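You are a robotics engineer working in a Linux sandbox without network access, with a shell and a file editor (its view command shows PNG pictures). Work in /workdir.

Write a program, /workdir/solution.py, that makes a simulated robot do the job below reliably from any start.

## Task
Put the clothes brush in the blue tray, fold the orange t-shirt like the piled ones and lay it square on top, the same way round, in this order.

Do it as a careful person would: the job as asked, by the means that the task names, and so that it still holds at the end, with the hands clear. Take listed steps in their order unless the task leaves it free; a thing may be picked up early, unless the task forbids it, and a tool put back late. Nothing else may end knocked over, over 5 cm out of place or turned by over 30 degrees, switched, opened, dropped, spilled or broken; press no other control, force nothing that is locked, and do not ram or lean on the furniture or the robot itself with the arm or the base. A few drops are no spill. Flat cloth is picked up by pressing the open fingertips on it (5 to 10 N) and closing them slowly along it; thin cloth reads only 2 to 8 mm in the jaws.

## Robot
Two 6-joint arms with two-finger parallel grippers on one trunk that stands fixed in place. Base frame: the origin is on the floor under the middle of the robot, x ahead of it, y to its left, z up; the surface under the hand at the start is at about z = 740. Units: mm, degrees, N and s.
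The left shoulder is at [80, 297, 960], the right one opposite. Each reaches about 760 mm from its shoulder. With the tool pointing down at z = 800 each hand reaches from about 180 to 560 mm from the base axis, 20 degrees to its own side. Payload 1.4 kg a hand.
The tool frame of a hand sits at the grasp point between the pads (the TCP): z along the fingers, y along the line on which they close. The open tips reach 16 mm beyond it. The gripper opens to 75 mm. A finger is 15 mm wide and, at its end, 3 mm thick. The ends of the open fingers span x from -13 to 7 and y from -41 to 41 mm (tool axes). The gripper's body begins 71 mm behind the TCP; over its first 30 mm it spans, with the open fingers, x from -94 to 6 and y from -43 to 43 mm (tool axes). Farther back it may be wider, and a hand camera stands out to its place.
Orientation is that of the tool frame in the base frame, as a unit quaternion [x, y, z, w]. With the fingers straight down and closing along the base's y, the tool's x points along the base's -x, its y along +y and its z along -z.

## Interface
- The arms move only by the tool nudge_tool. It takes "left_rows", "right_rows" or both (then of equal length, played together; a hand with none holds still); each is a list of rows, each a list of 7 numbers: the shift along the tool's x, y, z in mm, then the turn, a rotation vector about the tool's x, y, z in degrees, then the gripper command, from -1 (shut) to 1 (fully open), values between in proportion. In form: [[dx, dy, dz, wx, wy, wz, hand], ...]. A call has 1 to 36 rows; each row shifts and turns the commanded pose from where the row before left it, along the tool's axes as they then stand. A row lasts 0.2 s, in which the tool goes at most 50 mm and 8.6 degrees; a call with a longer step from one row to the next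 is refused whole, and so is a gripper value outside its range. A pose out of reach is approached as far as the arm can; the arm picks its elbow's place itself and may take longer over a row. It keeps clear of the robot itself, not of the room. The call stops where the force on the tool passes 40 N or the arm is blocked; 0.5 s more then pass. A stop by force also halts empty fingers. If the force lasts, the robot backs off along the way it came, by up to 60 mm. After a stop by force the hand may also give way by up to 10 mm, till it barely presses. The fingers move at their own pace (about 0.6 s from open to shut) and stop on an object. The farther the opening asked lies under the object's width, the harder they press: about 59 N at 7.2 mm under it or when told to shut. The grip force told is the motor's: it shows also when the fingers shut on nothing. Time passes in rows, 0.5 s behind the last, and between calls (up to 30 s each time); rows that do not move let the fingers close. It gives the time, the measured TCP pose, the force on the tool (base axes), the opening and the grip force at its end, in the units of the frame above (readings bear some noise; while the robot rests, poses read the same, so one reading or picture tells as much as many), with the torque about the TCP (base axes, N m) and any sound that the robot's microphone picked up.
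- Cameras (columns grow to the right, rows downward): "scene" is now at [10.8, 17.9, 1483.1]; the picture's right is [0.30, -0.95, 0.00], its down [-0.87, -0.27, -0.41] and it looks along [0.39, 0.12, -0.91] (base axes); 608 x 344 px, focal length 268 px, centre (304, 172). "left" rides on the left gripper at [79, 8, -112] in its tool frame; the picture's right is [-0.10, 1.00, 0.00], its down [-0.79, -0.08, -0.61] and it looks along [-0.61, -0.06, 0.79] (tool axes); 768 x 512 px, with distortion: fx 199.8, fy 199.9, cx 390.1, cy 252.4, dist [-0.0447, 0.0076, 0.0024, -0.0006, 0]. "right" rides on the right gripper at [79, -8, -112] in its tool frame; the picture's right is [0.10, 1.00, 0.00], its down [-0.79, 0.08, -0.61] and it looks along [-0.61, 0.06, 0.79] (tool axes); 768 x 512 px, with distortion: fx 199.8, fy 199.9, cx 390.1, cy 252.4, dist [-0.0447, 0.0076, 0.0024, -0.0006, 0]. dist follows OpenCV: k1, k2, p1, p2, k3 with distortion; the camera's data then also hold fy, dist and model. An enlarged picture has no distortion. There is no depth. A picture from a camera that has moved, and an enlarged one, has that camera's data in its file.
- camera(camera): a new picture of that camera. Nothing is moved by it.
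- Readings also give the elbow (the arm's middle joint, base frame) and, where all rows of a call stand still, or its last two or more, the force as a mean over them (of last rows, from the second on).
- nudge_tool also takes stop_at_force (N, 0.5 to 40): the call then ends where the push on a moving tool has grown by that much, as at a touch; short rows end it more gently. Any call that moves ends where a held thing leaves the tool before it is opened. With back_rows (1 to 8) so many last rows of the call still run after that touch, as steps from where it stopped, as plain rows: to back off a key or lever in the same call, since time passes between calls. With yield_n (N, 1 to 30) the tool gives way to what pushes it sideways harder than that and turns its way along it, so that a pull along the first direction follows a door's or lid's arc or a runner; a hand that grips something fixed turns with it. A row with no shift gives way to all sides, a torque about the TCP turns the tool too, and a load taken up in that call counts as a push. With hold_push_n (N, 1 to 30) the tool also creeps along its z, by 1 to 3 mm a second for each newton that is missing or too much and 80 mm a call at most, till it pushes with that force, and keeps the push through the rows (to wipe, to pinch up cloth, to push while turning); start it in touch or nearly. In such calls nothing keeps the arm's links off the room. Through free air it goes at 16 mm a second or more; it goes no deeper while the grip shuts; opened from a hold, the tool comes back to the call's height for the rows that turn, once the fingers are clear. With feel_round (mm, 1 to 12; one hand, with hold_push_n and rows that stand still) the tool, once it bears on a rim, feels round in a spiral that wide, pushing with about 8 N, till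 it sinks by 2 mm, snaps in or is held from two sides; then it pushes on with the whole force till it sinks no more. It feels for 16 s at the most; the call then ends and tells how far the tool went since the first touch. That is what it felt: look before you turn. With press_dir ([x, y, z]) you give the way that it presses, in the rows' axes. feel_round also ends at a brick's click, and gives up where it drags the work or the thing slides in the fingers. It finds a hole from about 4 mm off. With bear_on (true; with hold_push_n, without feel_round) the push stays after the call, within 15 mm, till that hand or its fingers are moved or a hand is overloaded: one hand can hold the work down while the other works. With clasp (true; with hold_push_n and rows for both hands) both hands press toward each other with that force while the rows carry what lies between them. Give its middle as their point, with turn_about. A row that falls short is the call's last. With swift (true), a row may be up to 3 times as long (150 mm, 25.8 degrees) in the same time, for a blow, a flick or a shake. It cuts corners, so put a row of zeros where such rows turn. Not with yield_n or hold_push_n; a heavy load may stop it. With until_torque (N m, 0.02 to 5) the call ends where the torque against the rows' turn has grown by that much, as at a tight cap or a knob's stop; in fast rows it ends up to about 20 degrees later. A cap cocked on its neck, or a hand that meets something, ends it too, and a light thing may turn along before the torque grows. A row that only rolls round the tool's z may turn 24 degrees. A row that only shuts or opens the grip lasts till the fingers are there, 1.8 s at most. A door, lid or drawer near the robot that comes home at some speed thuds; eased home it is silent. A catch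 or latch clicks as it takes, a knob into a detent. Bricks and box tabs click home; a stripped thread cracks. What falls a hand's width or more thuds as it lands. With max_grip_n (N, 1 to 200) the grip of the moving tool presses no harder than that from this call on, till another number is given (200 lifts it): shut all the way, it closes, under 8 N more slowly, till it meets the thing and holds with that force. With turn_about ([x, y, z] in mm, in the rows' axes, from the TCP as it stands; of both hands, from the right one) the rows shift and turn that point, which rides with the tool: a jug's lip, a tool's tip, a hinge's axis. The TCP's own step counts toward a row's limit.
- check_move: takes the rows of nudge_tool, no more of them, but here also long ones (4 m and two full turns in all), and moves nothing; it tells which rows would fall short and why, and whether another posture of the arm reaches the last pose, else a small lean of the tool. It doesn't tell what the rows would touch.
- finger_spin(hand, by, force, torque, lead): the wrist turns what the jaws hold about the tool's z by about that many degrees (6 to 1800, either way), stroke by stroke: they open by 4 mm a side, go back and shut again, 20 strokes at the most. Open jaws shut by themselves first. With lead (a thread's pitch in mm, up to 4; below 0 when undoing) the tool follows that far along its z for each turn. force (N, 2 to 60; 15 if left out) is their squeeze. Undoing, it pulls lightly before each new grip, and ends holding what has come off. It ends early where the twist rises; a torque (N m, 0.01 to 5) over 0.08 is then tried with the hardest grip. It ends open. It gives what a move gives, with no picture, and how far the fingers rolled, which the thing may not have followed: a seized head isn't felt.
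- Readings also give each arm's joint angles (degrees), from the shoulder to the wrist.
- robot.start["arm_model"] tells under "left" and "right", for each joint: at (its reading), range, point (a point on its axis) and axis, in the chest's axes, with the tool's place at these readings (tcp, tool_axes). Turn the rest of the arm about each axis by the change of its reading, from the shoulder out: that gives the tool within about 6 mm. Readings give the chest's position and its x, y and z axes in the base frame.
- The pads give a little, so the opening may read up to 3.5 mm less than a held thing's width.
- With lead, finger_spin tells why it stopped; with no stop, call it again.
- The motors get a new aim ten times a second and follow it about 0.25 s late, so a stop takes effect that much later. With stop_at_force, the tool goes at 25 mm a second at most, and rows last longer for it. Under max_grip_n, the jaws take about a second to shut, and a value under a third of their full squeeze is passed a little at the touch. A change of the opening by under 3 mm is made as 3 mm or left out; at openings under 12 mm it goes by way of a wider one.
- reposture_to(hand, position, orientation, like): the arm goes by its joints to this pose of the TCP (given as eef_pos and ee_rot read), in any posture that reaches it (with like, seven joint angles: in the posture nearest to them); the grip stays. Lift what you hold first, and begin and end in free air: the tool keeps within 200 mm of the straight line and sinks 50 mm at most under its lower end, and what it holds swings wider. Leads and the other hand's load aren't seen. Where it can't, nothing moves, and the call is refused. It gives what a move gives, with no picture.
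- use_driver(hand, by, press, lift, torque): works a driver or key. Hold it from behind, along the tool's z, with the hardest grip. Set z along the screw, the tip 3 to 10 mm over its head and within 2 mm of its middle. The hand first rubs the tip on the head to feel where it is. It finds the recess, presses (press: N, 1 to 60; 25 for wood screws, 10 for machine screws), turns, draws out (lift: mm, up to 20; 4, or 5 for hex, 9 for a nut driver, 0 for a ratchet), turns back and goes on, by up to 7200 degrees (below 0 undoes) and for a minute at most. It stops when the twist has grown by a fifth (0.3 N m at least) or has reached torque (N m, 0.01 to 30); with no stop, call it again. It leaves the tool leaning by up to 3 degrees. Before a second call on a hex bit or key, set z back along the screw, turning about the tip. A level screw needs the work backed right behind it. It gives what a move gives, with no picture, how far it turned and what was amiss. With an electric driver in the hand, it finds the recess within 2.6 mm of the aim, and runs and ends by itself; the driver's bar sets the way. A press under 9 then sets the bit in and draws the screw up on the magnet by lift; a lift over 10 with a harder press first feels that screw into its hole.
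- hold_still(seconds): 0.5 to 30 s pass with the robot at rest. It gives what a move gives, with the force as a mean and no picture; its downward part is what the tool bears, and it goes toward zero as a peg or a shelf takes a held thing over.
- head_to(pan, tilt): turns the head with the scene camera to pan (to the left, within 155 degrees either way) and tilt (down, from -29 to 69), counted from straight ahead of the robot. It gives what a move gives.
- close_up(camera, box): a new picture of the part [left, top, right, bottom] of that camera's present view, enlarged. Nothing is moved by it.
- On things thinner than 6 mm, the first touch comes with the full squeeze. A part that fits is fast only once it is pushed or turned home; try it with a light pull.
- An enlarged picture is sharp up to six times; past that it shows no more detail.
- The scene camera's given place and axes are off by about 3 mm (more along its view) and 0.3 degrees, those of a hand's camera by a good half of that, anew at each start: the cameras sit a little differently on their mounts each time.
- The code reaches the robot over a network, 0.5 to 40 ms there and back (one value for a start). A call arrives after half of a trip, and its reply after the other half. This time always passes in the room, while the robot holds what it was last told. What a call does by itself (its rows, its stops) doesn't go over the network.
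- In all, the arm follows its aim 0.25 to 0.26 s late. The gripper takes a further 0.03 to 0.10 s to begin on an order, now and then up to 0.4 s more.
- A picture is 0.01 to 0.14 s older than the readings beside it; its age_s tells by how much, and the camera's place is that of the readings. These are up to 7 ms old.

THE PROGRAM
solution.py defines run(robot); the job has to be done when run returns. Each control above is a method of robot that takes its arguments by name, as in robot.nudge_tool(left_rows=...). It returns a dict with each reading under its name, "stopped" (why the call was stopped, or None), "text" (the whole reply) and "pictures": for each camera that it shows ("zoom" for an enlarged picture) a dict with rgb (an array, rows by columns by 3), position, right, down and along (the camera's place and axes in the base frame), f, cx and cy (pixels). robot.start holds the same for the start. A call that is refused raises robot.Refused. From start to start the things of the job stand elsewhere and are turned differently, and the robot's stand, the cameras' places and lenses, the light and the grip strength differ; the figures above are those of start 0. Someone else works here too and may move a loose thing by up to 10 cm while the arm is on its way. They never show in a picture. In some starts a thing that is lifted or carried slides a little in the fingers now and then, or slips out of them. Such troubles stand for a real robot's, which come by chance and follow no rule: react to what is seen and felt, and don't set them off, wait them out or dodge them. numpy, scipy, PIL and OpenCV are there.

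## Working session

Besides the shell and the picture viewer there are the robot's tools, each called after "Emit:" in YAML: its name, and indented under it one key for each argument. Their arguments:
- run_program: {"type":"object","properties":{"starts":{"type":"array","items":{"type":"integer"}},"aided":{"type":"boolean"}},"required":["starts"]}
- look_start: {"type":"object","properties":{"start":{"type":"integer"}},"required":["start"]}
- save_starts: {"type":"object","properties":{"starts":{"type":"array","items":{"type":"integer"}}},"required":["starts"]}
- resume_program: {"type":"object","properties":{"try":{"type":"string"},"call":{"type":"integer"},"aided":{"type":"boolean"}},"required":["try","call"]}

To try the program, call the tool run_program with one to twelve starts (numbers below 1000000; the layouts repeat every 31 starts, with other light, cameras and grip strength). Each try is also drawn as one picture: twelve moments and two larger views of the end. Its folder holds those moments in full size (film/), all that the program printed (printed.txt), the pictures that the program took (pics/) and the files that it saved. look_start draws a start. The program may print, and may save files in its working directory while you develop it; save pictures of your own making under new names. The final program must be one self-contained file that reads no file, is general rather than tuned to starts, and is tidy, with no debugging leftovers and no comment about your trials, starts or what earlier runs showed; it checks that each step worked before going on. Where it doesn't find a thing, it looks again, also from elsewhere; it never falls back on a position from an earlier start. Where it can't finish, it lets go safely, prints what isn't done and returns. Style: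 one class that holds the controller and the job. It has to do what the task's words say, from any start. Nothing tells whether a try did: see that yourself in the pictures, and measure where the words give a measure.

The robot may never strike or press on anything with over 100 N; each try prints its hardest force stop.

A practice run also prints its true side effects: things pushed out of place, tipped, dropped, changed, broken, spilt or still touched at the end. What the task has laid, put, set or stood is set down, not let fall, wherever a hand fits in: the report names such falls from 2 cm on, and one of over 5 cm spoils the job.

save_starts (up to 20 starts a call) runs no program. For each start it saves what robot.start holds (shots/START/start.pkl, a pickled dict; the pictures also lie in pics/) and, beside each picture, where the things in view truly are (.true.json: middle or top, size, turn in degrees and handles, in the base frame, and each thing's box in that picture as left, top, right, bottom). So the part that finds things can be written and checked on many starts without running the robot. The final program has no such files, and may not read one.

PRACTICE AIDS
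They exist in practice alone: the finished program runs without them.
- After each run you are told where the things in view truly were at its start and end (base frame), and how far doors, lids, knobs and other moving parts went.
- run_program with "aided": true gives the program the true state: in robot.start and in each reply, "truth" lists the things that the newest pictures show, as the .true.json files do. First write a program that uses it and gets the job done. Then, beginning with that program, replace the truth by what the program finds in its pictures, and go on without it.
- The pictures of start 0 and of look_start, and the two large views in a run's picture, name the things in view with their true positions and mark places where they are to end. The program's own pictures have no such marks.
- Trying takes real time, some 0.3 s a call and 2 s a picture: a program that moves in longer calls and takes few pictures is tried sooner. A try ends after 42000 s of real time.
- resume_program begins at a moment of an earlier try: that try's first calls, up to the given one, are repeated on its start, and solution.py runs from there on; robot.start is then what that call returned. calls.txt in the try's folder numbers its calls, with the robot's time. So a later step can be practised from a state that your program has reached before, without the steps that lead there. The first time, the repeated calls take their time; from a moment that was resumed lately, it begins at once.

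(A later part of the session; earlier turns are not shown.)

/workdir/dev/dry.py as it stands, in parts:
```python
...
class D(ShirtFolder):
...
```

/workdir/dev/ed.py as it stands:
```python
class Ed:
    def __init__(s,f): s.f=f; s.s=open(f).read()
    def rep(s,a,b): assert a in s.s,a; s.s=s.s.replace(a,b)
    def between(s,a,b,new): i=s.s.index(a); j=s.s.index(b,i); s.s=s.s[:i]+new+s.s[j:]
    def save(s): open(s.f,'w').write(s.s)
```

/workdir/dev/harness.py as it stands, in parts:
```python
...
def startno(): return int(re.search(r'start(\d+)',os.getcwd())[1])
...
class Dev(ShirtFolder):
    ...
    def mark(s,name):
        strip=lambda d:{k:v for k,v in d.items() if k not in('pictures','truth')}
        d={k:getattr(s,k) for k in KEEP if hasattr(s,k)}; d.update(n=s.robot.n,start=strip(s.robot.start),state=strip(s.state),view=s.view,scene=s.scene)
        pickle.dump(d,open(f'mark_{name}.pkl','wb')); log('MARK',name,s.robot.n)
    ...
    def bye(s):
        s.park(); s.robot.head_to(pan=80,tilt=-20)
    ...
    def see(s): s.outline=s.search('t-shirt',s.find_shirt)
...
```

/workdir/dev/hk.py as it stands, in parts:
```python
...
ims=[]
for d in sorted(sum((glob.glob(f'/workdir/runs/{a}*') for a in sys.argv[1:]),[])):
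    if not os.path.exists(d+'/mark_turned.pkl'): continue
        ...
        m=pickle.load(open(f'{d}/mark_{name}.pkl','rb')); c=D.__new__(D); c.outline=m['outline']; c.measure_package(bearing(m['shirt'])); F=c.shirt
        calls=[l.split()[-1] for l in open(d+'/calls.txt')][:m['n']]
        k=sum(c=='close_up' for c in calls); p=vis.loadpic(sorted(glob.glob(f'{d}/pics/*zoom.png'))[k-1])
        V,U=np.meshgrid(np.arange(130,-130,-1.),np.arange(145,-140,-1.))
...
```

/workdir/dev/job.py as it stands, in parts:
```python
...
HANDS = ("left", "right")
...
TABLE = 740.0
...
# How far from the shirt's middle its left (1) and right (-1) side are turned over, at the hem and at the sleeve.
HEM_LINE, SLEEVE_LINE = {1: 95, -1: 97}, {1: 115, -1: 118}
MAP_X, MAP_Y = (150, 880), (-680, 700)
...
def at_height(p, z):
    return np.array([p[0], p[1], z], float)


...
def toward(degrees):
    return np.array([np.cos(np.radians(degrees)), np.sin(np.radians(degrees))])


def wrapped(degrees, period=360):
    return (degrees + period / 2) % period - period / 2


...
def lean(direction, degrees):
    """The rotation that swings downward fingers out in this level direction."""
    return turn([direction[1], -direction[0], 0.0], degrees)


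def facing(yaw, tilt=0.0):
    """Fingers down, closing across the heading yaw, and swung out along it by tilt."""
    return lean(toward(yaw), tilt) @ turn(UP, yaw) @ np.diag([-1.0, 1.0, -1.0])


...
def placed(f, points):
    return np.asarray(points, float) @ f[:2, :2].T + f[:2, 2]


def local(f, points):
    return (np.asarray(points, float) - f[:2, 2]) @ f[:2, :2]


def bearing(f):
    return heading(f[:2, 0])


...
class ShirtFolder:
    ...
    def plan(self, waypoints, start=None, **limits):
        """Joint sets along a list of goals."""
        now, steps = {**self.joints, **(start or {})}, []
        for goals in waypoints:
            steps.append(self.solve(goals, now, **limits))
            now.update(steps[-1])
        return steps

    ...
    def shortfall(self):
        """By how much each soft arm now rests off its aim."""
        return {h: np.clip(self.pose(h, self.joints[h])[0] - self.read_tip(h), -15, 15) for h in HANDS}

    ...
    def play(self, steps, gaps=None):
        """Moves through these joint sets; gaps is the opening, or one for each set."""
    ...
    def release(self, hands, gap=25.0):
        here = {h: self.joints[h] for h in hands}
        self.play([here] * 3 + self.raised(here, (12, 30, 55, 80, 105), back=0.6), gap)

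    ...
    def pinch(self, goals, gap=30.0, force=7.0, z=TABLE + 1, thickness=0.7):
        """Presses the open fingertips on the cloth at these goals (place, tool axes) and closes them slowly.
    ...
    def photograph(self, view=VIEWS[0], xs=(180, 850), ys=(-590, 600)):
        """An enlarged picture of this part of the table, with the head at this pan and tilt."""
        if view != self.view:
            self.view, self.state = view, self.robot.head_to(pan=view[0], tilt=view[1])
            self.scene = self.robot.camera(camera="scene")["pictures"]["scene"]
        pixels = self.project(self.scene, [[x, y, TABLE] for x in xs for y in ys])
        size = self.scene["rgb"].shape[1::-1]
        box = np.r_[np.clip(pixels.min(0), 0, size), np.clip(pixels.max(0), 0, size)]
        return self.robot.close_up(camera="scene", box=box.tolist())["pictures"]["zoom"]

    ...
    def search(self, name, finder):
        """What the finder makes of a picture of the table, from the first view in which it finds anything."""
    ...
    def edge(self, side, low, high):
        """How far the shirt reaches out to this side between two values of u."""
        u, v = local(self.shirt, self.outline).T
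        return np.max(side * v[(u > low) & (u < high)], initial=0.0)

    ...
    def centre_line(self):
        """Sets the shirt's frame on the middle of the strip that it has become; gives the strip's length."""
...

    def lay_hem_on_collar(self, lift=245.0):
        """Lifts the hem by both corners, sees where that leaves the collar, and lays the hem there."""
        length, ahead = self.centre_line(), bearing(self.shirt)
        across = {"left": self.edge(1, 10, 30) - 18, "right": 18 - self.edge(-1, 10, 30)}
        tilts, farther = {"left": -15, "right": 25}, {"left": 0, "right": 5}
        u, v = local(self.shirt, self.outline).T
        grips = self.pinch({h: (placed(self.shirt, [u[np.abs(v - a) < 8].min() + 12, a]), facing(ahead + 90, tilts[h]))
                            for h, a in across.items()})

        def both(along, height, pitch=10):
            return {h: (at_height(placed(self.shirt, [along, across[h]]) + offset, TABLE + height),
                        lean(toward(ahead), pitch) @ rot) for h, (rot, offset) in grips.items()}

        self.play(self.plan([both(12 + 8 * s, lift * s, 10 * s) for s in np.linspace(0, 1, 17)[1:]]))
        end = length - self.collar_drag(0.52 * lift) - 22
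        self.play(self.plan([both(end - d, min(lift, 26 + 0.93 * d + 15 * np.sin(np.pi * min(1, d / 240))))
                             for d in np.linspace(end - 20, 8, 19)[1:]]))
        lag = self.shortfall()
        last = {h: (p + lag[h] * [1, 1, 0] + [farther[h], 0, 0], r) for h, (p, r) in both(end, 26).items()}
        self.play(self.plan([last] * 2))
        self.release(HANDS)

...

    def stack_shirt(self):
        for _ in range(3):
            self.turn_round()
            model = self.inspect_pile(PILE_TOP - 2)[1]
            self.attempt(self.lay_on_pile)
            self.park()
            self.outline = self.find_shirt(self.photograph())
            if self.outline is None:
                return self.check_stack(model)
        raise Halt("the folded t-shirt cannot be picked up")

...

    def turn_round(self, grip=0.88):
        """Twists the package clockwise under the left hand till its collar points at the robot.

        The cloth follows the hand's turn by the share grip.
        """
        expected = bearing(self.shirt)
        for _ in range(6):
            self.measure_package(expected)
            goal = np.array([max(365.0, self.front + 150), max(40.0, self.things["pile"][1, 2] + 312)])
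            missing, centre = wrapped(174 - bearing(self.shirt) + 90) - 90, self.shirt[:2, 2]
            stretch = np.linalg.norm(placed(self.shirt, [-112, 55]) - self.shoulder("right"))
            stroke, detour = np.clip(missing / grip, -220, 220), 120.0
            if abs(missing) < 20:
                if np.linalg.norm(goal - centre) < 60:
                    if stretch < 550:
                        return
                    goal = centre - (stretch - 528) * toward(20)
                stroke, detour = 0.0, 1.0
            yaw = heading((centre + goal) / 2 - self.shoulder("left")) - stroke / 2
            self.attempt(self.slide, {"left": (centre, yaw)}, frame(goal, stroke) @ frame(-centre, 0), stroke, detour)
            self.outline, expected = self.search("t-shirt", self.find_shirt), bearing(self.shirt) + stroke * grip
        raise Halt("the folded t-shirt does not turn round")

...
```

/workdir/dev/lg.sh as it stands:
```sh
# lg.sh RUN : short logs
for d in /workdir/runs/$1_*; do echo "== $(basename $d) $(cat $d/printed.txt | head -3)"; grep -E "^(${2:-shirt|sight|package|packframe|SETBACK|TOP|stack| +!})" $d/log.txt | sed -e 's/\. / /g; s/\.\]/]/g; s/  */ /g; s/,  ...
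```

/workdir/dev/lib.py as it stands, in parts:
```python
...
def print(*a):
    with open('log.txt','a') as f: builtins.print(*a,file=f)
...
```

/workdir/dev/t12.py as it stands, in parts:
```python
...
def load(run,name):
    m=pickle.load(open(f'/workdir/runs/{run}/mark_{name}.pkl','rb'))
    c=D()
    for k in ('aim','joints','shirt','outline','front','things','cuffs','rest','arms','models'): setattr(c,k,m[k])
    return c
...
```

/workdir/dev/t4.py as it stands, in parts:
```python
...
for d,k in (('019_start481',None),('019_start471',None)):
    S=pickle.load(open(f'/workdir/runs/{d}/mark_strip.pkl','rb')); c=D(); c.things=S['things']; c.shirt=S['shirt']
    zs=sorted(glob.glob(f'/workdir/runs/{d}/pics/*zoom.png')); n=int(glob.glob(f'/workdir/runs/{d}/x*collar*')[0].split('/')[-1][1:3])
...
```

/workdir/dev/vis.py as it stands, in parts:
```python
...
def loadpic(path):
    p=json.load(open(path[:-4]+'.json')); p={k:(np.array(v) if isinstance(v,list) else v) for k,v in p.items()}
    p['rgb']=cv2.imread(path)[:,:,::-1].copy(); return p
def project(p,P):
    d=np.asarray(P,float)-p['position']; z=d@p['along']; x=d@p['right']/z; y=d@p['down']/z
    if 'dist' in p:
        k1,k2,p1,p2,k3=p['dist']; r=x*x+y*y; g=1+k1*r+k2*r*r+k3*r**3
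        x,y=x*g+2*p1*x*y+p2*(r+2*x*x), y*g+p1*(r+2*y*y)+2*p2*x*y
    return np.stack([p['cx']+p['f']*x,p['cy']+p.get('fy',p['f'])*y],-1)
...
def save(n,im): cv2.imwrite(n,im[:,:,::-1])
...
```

View /workdir/dev/t.png

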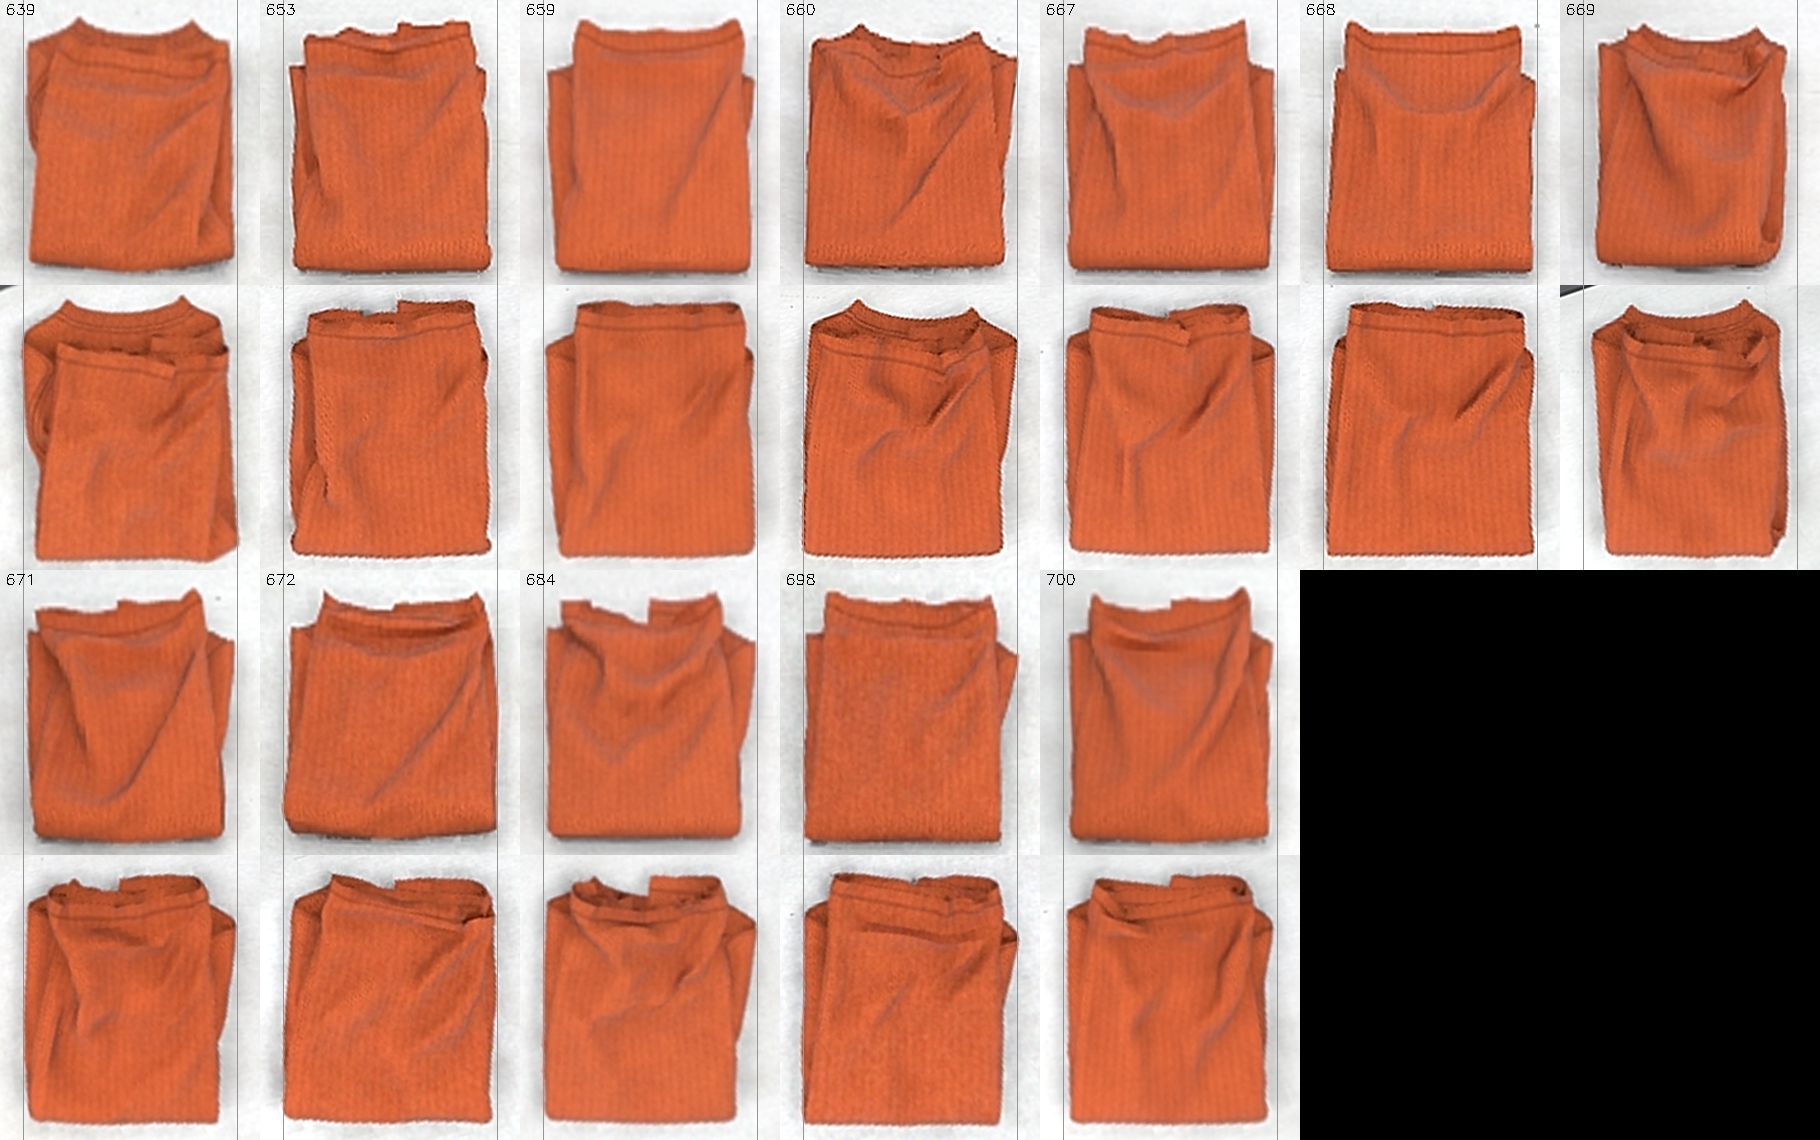

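```bash
cd /workdir/dev; cat > cd.py <<'EOF'
import vis,glob,sys,re,os,pickle
from dry import *
ims=[]
for d in sorted(sum((glob.glob(f'/workdir/runs/{a}*') for a in sys.argv[1:]),[])):
    if not os.path.exists(d+'/mark_half.pkl'): continue
    m=pickle.load(open(f'{d}/mark_strip.pkl','rb')); m2=pickle.load(open(f'{d}/mark_half.pkl','rb')); c=D.__new__(D); c.outline=m['outline']; c.shirt=m['shirt']; L=c.centre_line(); F=c.shirt
    calls=[l.split()[-1] for l in open(d+'/calls.txt')][:m2['n']]
    k=sum(c=='close_up' for c in calls); col=[]
    for j,(U0,U1) in ((k-2,(450,200)),(k-1,(420,290))):
        p=vis.loadpic(sorted(glob.glob(f'{d}/pics/*zoom.png'))[j])
        V,U=np.meshgrid(np.arange(130,-130,-1.),np.arange(U0,U1,-1.))
        px=vis.project(p,np.concatenate([placed(F,np.stack([U,V],-1)),U[...,None]*0+745],-1)).astype(np.float32)-.5
        im=cv2.remap(p['rgb'],px[...,0],px[...,1],cv2.INTER_CUBIC); w=np.percentile(im.reshape(-1,3),93,axis=0); im=np.clip(im*(245/w),0,255).astype(np.uint8)
        K=local(F,c.outline)-[127,0]; cv2.polylines(im,[np.c_[130-K[:,1],U0-K[:,0]].astype(np.int32)],True,(0,255,0))
        col.append(im)
    im=np.vstack(col); cv2.putText(im,d[-3:]+' '+re.search(r'used (\d+)',open(d+'/log.txt').read())[1],(5,14),0,.5,(0,0,255),1); ims.append(im)
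cols=min(len(ims),6); ims+=[ims[0]*0]*(-len(ims)%cols)
vis.save('/workdir/dev/t.png',np.vstack([np.hstack(ims[i:i+cols]) for i in range(0,len(ims),cols)]))
EOF
python cd.py 049
```

```text
(no output)
```

View /workdir/dev/t.png

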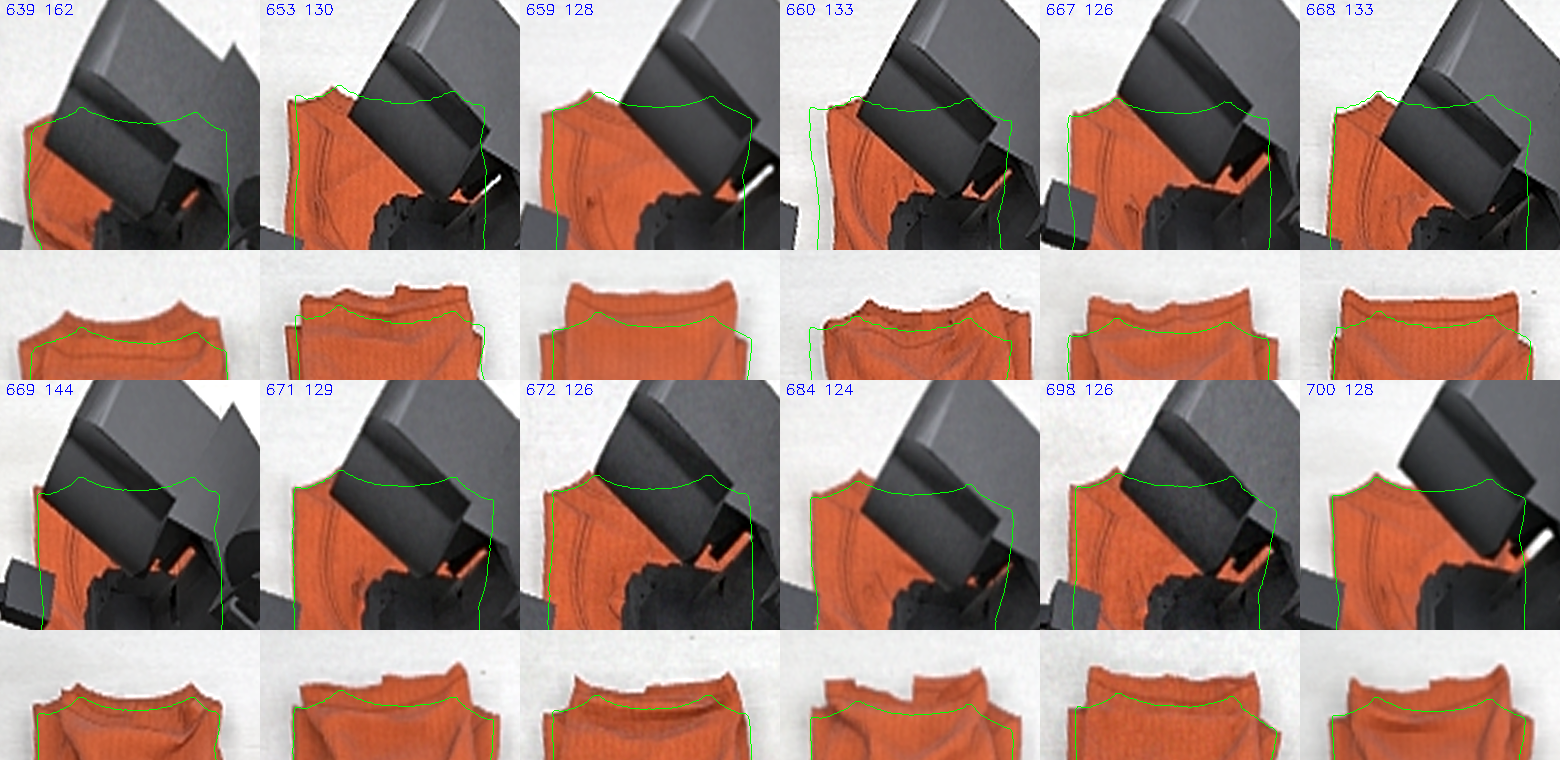

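```bash
cd /workdir/runs; for s in 660 659 669 639; do echo == $s; grep ^cal 049_start$s/log.txt; sed -n '/MARK strip/,/MARK half/p' 049_start$s/log.txt | cut -c1-170 | grep -v 'pinch\|park'; done
```

```text
== 660
cal left 0.96 [141, 282, 152, 211, 240] [0.2, -1.2, -0.3, -0.9, 1.1, -1.5] [-10.0, -10.0, -11.0]
cal right 1.0 [192, 255, 196, 269, 152] [0.5, 0.0, -0.3, 1.8, 1.7, -2.8] [2.0, 1.0, -3.0]
MARK strip 89
sight left [248. 154.] [ 2. -5.]
sight right [246.   3.] [-4. -1.]
95 [200.3/1334] gather  | l [243 156 736] z[-0.02 -0.23 -0.97] F[1 2 3] w3.1 | r [249   4 745] z[ 0.03  0.43 -0.9 ] F[0 0 8] w3.4
96 [204.2/1386] lay_hem_on_collar  | l [258 150 981] z[ 0.15 -0.26 -0.95] F[ 0  3 -3] w2.7 | r [250   0 978] z[ 0.15  0.41 -0.9 ] F[ 1 -1 -3] w3.4
collar drag expected 127 used 133
98 [208.5/1448] lay_hem_on_collar  | l [552 145 777] z[ 0.15 -0.25 -0.96] F[-9  0  1] w2.7 | r [544  -1 779] z[ 0.16  0.42 -0.89] F[-9 -4  0] w3.4
99 [209.4/1466] lay_hem_on_collar  | l [568 144 769] z[ 0.17 -0.25 -0.95] F[-9  0  1] w2.7 | r [561  -2 771] z[ 0.17  0.42 -0.89] F[-6 -2  1] w3.4
100 [216.4/1572] release  | l [554 161 855] z[ 0.14 -0.24 -0.96] F[ 0  0 -2] w24.5 | r [551 -31 850] z[ 0.15  0.41 -0.9 ] F[ 1  1 -2] w25.2
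package [488.  50.] 4.9 [240. 204.] fill 0.901
MARK half 102
== 659
cal left 0.97 [121, 258, 161, 208, 283] [-0.4, -1.0, 0.1, 0.1, -0.8, -1.2] [3.0, -3.0, -6.0]
cal right 1.0 [229, 297, 214, 235, 184] [-0.0, 0.0, 1.0, 1.5, 0.5, 0.1] [12.0, 1.0, 3.0]
MARK strip 81
sight left [257. 137.] [-3. -2.]
sight right [258.   1.] [-3. -4.]
87 [178.8/1133] gather  | l [258 135 741] z[ 0.02 -0.26 -0.96] F[1 0 6] w4.7 | r [264   3 748] z[ 0.03  0.44 -0.9 ] F[-1 -2 10] w3.8
88 [182.6/1198] lay_hem_on_collar  | l [259 136 980] z[ 0.15 -0.27 -0.95] F[-1  1 -4] w4.7 | r [263  -2 978] z[ 0.14  0.42 -0.89] F[ 0  0 -2] w3.8
collar drag expected 127 used 128
90 [187.0/1270] lay_hem_on_collar  | l [562 138 777] z[ 0.16 -0.25 -0.95] F[-7  0  0] w4.7 | r [568   2 779] z[ 0.16  0.42 -0.89] F[-8 -4  0] w3.8
91 [187.9/1291] lay_hem_on_collar  | l [578 137 769] z[ 0.17 -0.25 -0.95] F[-6  0  1] w4.7 | r [584   2 771] z[ 0.16  0.42 -0.89] F[1 1 0] w3.8
92 [190.7/1335] release  | l [566 155 854] z[ 0.15 -0.25 -0.96] F[-1  0 -4] w24.7 | r [571 -28 847] z[ 0.14  0.41 -0.9 ] F[ 3  2 -2] w24.7
package [505.  79.] 1.2 [249. 202.] fill 0.904
MARK half 94
== 669
cal left 0.98 [74, 211, 165, 213, 304] [0.1, -2.1, -0.6, 0.6, 0.1, 1.8] [7.0, -2.0, -15.0]
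cal right 0.99 [176, 334, 274, 230, 209] [-0.1, -0.3, 0.0, 1.0, 0.7, 0.2] [7.0, 4.0, -2.0]
MARK strip 85
sight left [261. 144.] [ 5. -6.]
sight right [259.  14.] [-3.  0.]
91 [198.2/1312] gather  | l [262 142 737] z[-0.01 -0.24 -0.97] F[-1  0  4] w2.6 | r [261  19 746] z[ 0.02  0.44 -0.9 ] F[0 1 7] w2.3
92 [202.0/1367] lay_hem_on_collar  | l [271 137 981] z[ 0.14 -0.26 -0.95] F[ 0  1 -2] w2.6 | r [265  15 978] z[ 0.15  0.41 -0.9 ] F[3 2 0] w2.3
collar drag expected 127 used 144
94 [206.5/1437] lay_hem_on_collar  | l [554 131 776] z[ 0.15 -0.25 -0.96] F[-7  0  1] w2.6 | r [548  10 780] z[ 0.17  0.42 -0.89] F[-9 -5  0] w2.3
95 [207.4/1454] lay_hem_on_collar  | l [570 131 768] z[ 0.16 -0.25 -0.95] F[-5  0  0] w2.6 | r [562  10 771] z[ 0.17  0.42 -0.89] F[-4 -2  0] w2.3
96 [210.6/1508] release  | l [560 149 856] z[ 0.14 -0.25 -0.96] F[ 2  0 -2] w24.8 | r [550 -18 851] z[ 0.15  0.4  -0.9 ] F[ 0  1 -3] w25.4
package [492.  74.] -0.6 [235. 186.] fill 0.927
MARK half 98
== 639
cal left 0.79 [0, 224, 206, 178, 196] [0.1, -0.9, 0.3, 8.4, -0.2, 5.4] [40.0, 4.0, -11.0]
cal right 1.0 [211, 265, 175, 228, 210] [0.3, -0.3, 0.4, -1.4, -0.0, 4.6] [1.0, -8.0, 0.0]
MARK strip 81
sight left [255. 153.] [ 3. -1.]
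sight right [257.  16.] [-3. -8.]
87 [187.9/1315] gather  | l [261 151 740] z[ 0.   -0.26 -0.97] F[0 0 5] w4.7 | r [260  15 750] z[ 0.05  0.44 -0.89] F[ 0  0 10] w3.9
88 [191.7/1370] lay_hem_on_collar  | l [270 151 980] z[ 0.14 -0.26 -0.95] F[ 0  0 -4] w4.7 | r [256   7 977] z[ 0.16  0.41 -0.9 ] F[ 0 -1 -3] w3.4
collar drag expected 127 used 162
90 [196.2/1441] lay_hem_on_collar  | l [524 138 777] z[ 0.15 -0.26 -0.95] F[-6  0  1] w4.7 | r [505  -5 778] z[ 0.17  0.41 -0.9 ] F[-6 -3  0] w3.5
91 [197.1/1458] lay_hem_on_collar  | l [539 138 768] z[ 0.16 -0.26 -0.95] F[-2  0  1] w4.7 | r [535  -3 772] z[ 0.19  0.42 -0.89] F[-7 -3  1] w3.5
92 [199.5/1494] release  | l [526 155 856] z[ 0.14 -0.26 -0.96] F[-1  0 -3] w24.7 | r [520 -31 853] z[ 0.16  0.4  -0.9 ] F[-1 -1 -3] w24.5
package [480.  75.] 4.5 [248. 202.] fill 0.909
MARK half 94
```

```bash
cd /workdir/dev; python - <<'EOF'
from ed import *
e=Ed('job.py')
e.rep('{1: 115, -1: 118}','{1: 119, -1: 121}')
e.between('    def lay_hem_on_collar(','    def stack_shirt(','''    def lay_hem_on_collar(self, lift=245.0, gap=42.0, inset=12.0):
        """Lifts the hem by both corners, which draws the collar back by half as much, and lays the hem on it."""
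        length, ahead = self.centre_line(), bearing(self.shirt)
        across = {"left": self.edge(1, 10, 30) - 18, "right": 18 - self.edge(-1, 10, 30)}
        tilts, farther = {"left": -15, "right": 25}, {"left": 0, "right": 5}
        u, v = local(self.shirt, self.outline).T
        grips = self.pinch({h: (placed(self.shirt, [u[np.abs(v - a) < 8].min() + inset, a]), facing(ahead + 90, tilts[h]))
                            for h, a in across.items()}, gap)

        def both(along, height, pitch=10):
            return {h: (at_height(placed(self.shirt, [along, across[h]]) + offset, TABLE + height),
                        lean(toward(ahead), pitch) @ rot) for h, (rot, offset) in grips.items()}

        self.play(self.plan([both(12 + 8 * s, lift * s, 10 * s) for s in np.linspace(0, 1, 17)[1:]]))
        end = length - 0.52 * lift - 22
        self.play(self.plan([both(end - d, min(lift, 26 + 0.93 * d + 15 * np.sin(np.pi * min(1, d / 240))))
                             for d in np.linspace(end - 20, 8, 19)[1:]]))
        lag = self.shortfall()
        last = {h: (p + lag[h] * [1, 1, 0] + [farther[h], 0, 0], r) for h, (p, r) in both(end, 26).items()}
        self.play(self.plan([last] * 2))
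        self.release(HANDS)

''')
e.rep('def turn_round(self, grip=0.88)','def turn_round(self, grip=0.94)')
e.rep('wrapped(174 - bearing','wrapped(177 - bearing')
e.save()
EOF
cat > ../solution.py <<'EOF'
import sys; sys.path.insert(0,'/workdir/dev')
from harness import *
def run(robot):
    st=startno(); c=Dev(robot,(f'049_start{st}','strip')); c.see()
    c.lay_hem_on_collar(); c.see(); c.mark('half'); c.bye()
EOF
grep 'MARK strip' ../runs/049_start{660,669,639,684}/log.txt
```

```text
../runs/049_start660/log.txt:MARK strip 89
../runs/049_start669/log.txt:MARK strip 85
../runs/049_start639/log.txt:MARK strip 81
../runs/049_start684/log.txt:MARK strip 81
```

Emit:
resume_program:
  try: "049_start660"
  call: 89

```text
start 660: the program ran to its end; ended at 220 s after 14 calls; force stops 0; side effects: none; picture: runs/050_start660/film.png
truly, at the start (base frame, mm): clothes brush middle [415.0, -200.0, 757.0], turned -17.0 degrees; tee tray top [617.0, -274.0, 744.0], turned -105.0 degrees; orange t-shirt middle [454.0, 140.0, 742.0], its own corners (two of the hem, then the upper outer ends) [[204.0, -55.0, 742.0], [185.0, 309.0, 743.0], [567.0, 421.0, 743.0], [595.0, -127.0, 743.0]], the middle of its top edge [678.0, 152.0, 742.0], 100% lying open; folded club shirt middle [307.0, -395.0, 771.0], turned -88.0 degrees; folded club shirt middle [306.0, -402.0, 750.0], turned -90.0 degrees; blue tray middle [617.0, -274.0, 751.0], turned -105.0 degrees; paper tape roll middle [224.0, 460.0, 752.0], turned -90.0 degrees
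truly, at the end (base frame, mm): clothes brush middle [625.0, -265.0, 761.0], turned -104.0 degrees; tee tray top [617.0, -274.0, 744.0], turned -105.0 degrees; orange t-shirt middle [478.0, 63.0, 753.0], its own corners (two of the hem, then the upper outer ends) [[612.0, 62.0, 742.0], [575.0, 116.0, 746.0], [488.0, 24.0, 752.0], [515.0, 98.0, 749.0]], the middle of its top edge [594.0, 59.0, 742.0], 27% lying open; folded club shirt middle [307.0, -395.0, 771.0], turned -88.0 degrees; paper tape roll middle [224.0, 460.0, 752.0], turned -90.0 degrees; folded club shirt middle [306.0, -402.0, 750.0], turned -90.0 degrees; remote middle [249.0, -720.0, 749.0], turned -10.0 degrees; preamp middle [389.0, -730.0, 751.0], turned -98.0 degrees; mailer left inner wall middle [306.0, -841.0, 741.0], turned to 0.0 degrees (shut 90.0, open 0.0); badge carton middle [614.0, -520.0, 770.0], turned -90.0 degrees; mailer left wall top middle [306.0, -875.0, 741.0], turned to 0.0 degrees (shut 90.0, open 0.0); mailer left outer wall middle [306.0, -910.0, 741.0], turned to -0.0 degrees (shut 90.0, open 0.0); mailer left back ear middle [395.0, -919.0, 741.0], turned to 0.0 degrees (shut 90.0, open 0.0); mailer left front ear middle [217.0, -919.0, 741.0], turned to -0.0 degrees (shut 90.0, open 0.0)
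truly, parts that move: room door lever turns from 0 (shut) to 40 (open) degrees: -0 at the start, -0 to -0 on the way, -0 at the end; mailer left inner wall turns from 90 (shut) to 0 (open) degrees: 0 at the start, 0 to 0 on the way, 0 at the end; mailer left wall top turns from 90 (shut) to 0 (open) degrees: 0 at the start, 0 to 0 on the way, 0 at the end; mailer left outer wall turns from 90 (shut) to 0 (open) degrees: -0 at the start, -0 to -0 on the way, -0 at the end; mailer left back ear turns from 90 (shut) to 0 (open) degrees: 0 at the start, 0 to 0 on the way, 0 at the end; mailer left front ear turns from 90 (shut) to 0 (open) degrees: -0 at the start, -0 to -0 on the way, -0 at the end
```

Emit:
resume_program:
  try: "049_start669"
  call: 85

```text
start 669: the program ran to its end; ended at 219 s after 14 calls; force stops 0; side effects: none; picture: runs/051_start669/film.png
truly, at the start (base frame, mm): clothes brush middle [426.0, -173.0, 757.0], turned -28.0 degrees; tee tray top [612.0, -322.0, 744.0], turned -96.0 degrees; orange t-shirt middle [500.0, 72.0, 742.0], its own corners (two of the hem, then the upper outer ends) [[252.0, -126.0, 742.0], [229.0, 238.0, 743.0], [609.0, 354.0, 743.0], [644.0, -193.0, 743.0]], the middle of its top edge [724.0, 86.0, 742.0], 100% lying open; folded club shirt middle [356.0, -413.0, 771.0], turned -88.0 degrees; folded club shirt middle [355.0, -420.0, 750.0], turned -90.0 degrees; remote middle [299.0, -770.0, 749.0], turned -10.0 degrees; paper tape roll middle [274.0, 410.0, 752.0], turned -90.0 degrees; preamp middle [439.0, -780.0, 751.0], turned -98.0 degrees
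truly, at the end (base frame, mm): clothes brush middle [626.0, -309.0, 761.0], turned -97.0 degrees; tee tray top [612.0, -322.0, 744.0], turned -96.0 degrees; orange t-shirt middle [476.0, 70.0, 753.0], its own corners (two of the hem, then the upper outer ends) [[615.0, 79.0, 742.0], [603.0, 106.0, 744.0], [487.0, 2.0, 745.0], [502.0, 84.0, 756.0]], the middle of its top edge [583.0, 62.0, 742.0], 26% lying open; folded club shirt middle [356.0, -413.0, 771.0], turned -88.0 degrees; folded club shirt middle [355.0, -420.0, 750.0], turned -90.0 degrees; paper tape roll middle [274.0, 410.0, 752.0], turned -90.0 degrees; remote middle [299.0, -770.0, 749.0], turned -10.0 degrees; preamp middle [439.0, -780.0, 751.0], turned -98.0 degrees; badge carton middle [664.0, -570.0, 770.0], turned -90.0 degrees; mailer left inner wall middle [356.0, -891.0, 741.0], turned to 0.0 degrees (shut 90.0, open 0.0); blue tray middle [612.0, -322.0, 751.0], turned -96.0 degrees; mailer left wall top middle [356.0, -925.0, 741.0], turned to 0.0 degrees (shut 90.0, open 0.0)
truly, parts that move: mailer left inner wall turns from 90 (shut) to 0 (open) degrees: 0 at the start, 0 to 0 on the way, 0 at the end; mailer left wall top turns from 90 (shut) to 0 (open) degrees: 0 at the start, 0 to 0 on the way, 0 at the end; room door lever turns from 0 (shut) to 40 (open) degrees: -0 at the start, -0 to -0 on the way, -0 at the end
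```

Emit:
resume_program:
  try: "049_start639"
  call: 81

```text
start 639: the program ran to its end; ended at 203 s after 14 calls; force stops 0; side effects: none; picture: runs/052_start639/film.png
truly, at the start (base frame, mm): clothes brush middle [316.0, -86.0, 757.0], turned -172.0 degrees; tee tray top [542.0, -168.0, 744.0], turned -74.0 degrees; orange t-shirt middle [454.0, 240.0, 742.0], its own corners (two of the hem, then the upper outer ends) [[204.0, 45.0, 742.0], [185.0, 409.0, 743.0], [567.0, 521.0, 743.0], [595.0, -27.0, 743.0]], the middle of its top edge [678.0, 252.0, 742.0], 100% lying open; folded club shirt middle [306.0, -269.0, 771.0], turned -87.0 degrees; folded club shirt middle [305.0, -276.0, 750.0], turned -90.0 degrees; blue tray middle [542.0, -168.0, 751.0], turned -74.0 degrees; paper tape roll middle [224.0, 560.0, 752.0], turned -90.0 degrees
truly, at the end (base frame, mm): clothes brush middle [543.0, -162.0, 761.0], turned 106.0 degrees; tee tray top [542.0, -168.0, 744.0], turned -74.0 degrees; orange t-shirt middle [474.0, 67.0, 753.0], its own corners (two of the hem, then the upper outer ends) [[600.0, 55.0, 745.0], [599.0, 94.0, 745.0], [489.0, 58.0, 754.0], [479.0, 116.0, 757.0]], the middle of its top edge [593.0, 69.0, 742.0], 27% lying open; remote middle [249.0, -620.0, 749.0], turned -10.0 degrees; paper tape roll middle [224.0, 560.0, 752.0], turned -90.0 degrees; preamp middle [389.0, -630.0, 751.0], turned -98.0 degrees; mailer left inner wall middle [306.0, -741.0, 741.0], turned to 0.0 degrees (shut 90.0, open 0.0); mailer left wall top middle [306.0, -775.0, 741.0], turned to 0.0 degrees (shut 90.0, open 0.0); mailer left outer wall middle [306.0, -810.0, 741.0], turned to -0.0 degrees (shut 90.0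, open 0.0); mailer left back ear middle [395.0, -819.0, 741.0], turned to 0.0 degrees (shut 90.0, open 0.0); folded club shirt middle [306.0, -269.0, 771.0], turned -87.0 degrees; mailer left front ear middle [217.0, -819.0, 741.0], turned to -0.0 degrees (shut 90.0, open 0.0); folded club shirt middle [305.0, -276.0, 750.0], turned -90.0 degrees; badge carton middle [614.0, -420.0, 770.0], turned -90.0 degrees; mailer left lid wing middle [486.0, -830.0, 741.0], turned to 0.0 degrees (shut 90.0, open 0.0); mailer middle [306.0, -940.0, 741.0], turned -90.0 degrees
truly, parts that move: mailer left inner wall turns from 90 (shut) to 0 (open) degrees: 0 at the start, 0 to 0 on the way, 0 at the end; mailer left wall top turns from 90 (shut) to 0 (open) degrees: 0 at the start, 0 to 0 on the way, 0 at the end; mailer left outer wall turns from 90 (shut) to 0 (open) degrees: -0 at the start, -0 to -0 on the way, -0 at the end; mailer left front ear turns from 90 (shut) to 0 (open) degrees: -0 at the start, -0 to -0 on the way, -0 at the end; mailer left back ear turns from 90 (shut) to 0 (open) degrees: 0 at the start, 0 to 0 on the way, 0 at the end; mailer left lid wing turns from 90 (shut) to 0 (open) degrees: 0 at the start, 0 to 0 on the way, 0 at the end
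```

```bash
cd /workdir/dev; cat > hf.py <<'EOF'
# hf.py RUN... : last map of resumed half folds
import glob,sys,cv2,numpy as np,os,re
ims=[]
for d in sorted(sum((glob.glob(f'/workdir/runs/{a}*') for a in sys.argv[1:]),[])):
    im=cv2.imread(sorted(glob.glob(d+'/x*see.png'))[-1])[800-650:800-350,560-210:560+60]; im=np.clip(im*(235/np.percentile(im,92)),0,255).astype(np.uint8)
    cv2.putText(im,os.path.basename(d).replace('_start',':'),(3,12),0,0.42,(0,0,0),1); ims.append(im)
    L=open(d+'/log.txt').read(); print(os.path.basename(d),[re.findall(r'w([\d.]+)',l) for l in L.split('\n') if 'gather' in l or 'lay_hem' in l],re.findall('package.*',L)[-1:])
cols=min(len(ims),6); ims+=[ims[0]*0]*(-len(ims)%cols)
cv2.imwrite('/workdir/dev/t.png',np.vstack([np.hstack(ims[i:i+cols]) for i in range(0,len(ims),cols)]))
EOF
python hf.py 050 051 052
```

```text
050_start660 [['2.0', '3.4'], ['2.0', '3.4'], ['2.0', '3.4'], ['2.0', '3.4']] ['package [491.  55.] 2.7 [243. 210.] fill 0.88']
051_start669 [['7.9', '6.6'], ['3.0', '6.6'], ['3.0', '6.6'], ['3.0', '6.6']] ['package [506.  66.] -0.8 [252. 186.] fill 0.902']
052_start639 [['3.2', '7.8'], ['3.2', '3.9'], ['3.2', '3.9'], ['3.2', '3.9']] ['package [493.  67.] 5.5 [241. 202.] fill 0.912']
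```

View /workdir/dev/t.png

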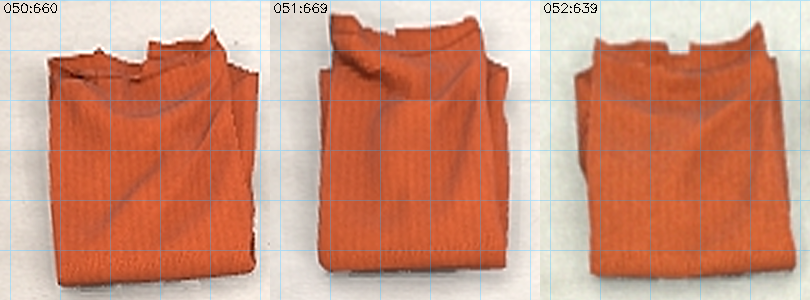

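```bash
cd /workdir/dev; cat > fw.py <<'EOF'
import glob,re,sys,numpy as np
rows={}
for d in sorted(sum((glob.glob(f'/workdir/runs/{a}*') for a in sys.argv[1:]),[])):
    L=open(d+'/log.txt').read().split('\n'); phase='side'
    for i,l in enumerate(L):
        if l.startswith('MARK strip'): phase='half'
        if l.startswith('MARK turned'): phase='pack'
        if ' gather ' in l and 'left the tool' not in l:
            P=lambda s:{m[0]:(int(m[1].split()[0]),int(m[1].split()[2]),int(m[2].split()[2]),float(m[3])) for m in re.findall(r'\| ([lr]) \[([^\]]*)\] z\[[^\]]*\] F\[([^\]]*)\] w([\d.]+)',s)}
            g=P(l); nx=P(next((x for x in L[i+1:] if '|' in x),''))
            for h,(x,z,F,w) in g.items():
                k=phase if phase!='side' else ('hem' if x<400 else 'sleeve')
                rows.setdefault(k+' '+(h if phase!='side' else ''),[]).append((z,F,w,nx.get(h,(0,0,0,0))[3]))
for k,r in sorted(rows.items()):
    r=np.array(r); print(k,len(r),'z',r[:,0].mean().round(1),r[:,0].std().round(1))
    for lo,hi in ((-9,4),(5,6),(7,8),(9,10),(11,30)):
        m=(r[:,1]>=lo)&(r[:,1]<=hi)
        if m.any(): print(f'   F {lo}-{hi} z {r[m,0].mean():.0f}:',' '.join(f'{w:.1f}'+(f'>{a:.1f}' if w-a>1.2 and a<20 else '') for w,a in sorted(map(tuple,r[m,2:]))) if k[0:3] not in('hem','sle') else np.percentile(r[m,2],[0,15,50,85]).round(1),m.sum())
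EOF
python fw.py 044 047 049
```

```text
half l 28 z 742.5 3.0
   F -9-4 z 738: 2.6 2.8 3.1 3.4 6.3 5
   F 5-6 z 742: 2.9 3.5 3.5 4.5 4.7 4.7 5.3 6.6 7.6 8.2 10
   F 7-8 z 744: 2.3 3.0 3.8 4.0 4.2 4.2 5.5 9.0 8
   F 9-10 z 747: 4.0 4.3 4.3 3
   F 11-30 z 748: 2.7 3.7 2
half r 28 z 747.4 2.5
   F 5-6 z 741: 3.0 1
   F 7-8 z 746: 2.3 3.0 3.4 3.5 4.3 4.5 7.7>4.6 7
   F 9-10 z 747: 2.9 3.2 3.4 3.6 3.8 3.9 4.0 4.2 4.3 9
   F 11-30 z 750: 1.9 2.2 2.4 2.6 2.6 3.0 3.1 3.4 3.6 4.3 5.6 11
hem  63 z 742.4 2.9
   F -9-4 z 738: [0.  0.1 2.4 4.1] 12
   F 5-6 z 742: [0.  2.4 3.5 4.1] 17
   F 7-8 z 744: [1.8 2.2 3.2 4.2] 24
   F 9-10 z 746: [2.1 2.2 2.3 3.5] 8
   F 11-30 z 746: [2.  2.1 2.4 2.7] 2
pack l 28 z 749.9 2.4
   F 7-8 z 747: 5.2 6.5>3.8 6.5 7.0 7.5>4.8 7.6>4.0 7.8 7
   F 9-10 z 751: 1.6 3.6 6.1 6.5 6.7 6.7 6.8 7.2 7.3 7.6 7.9>4.6 8.1 8.2 8.6>4.8 8.7>3.6 8.7>6.7 8.8>5.2 17
   F 11-30 z 751: 6.0 6.7 8.0>4.2 8.3 4
pack r 28 z 746.8 3.0
   F 5-6 z 744: 5.8 7.1 7.6 3
   F 7-8 z 746: 2.2 5.4 6.1 6.2 6.8 7.3 7.3 7.5 7.8>5.1 7.8 8.0 8.2 8.5 8.5 8.9>4.6 9.1>7.7 16
   F 9-10 z 749: 5.9 6.7 7.4>4.1 7.9 8.2 8.3 8.4 7
   F 11-30 z 754: 7.4>4.5 8.7>4.9 2
sleeve  71 z 743.6 3.8
   F -9-4 z 739: [2.7 2.7 2.7 2.7] 1
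   F 5-6 z 740: [0.  1.6 3.  4.1] 16
   F 7-8 z 743: [0.  1.4 2.7 3.9] 32
   F 9-10 z 746: [0.  0.1 1.7 3.8] 18
   F 11-30 z 750: [0.7 1.2 2.2 3.8] 4
```

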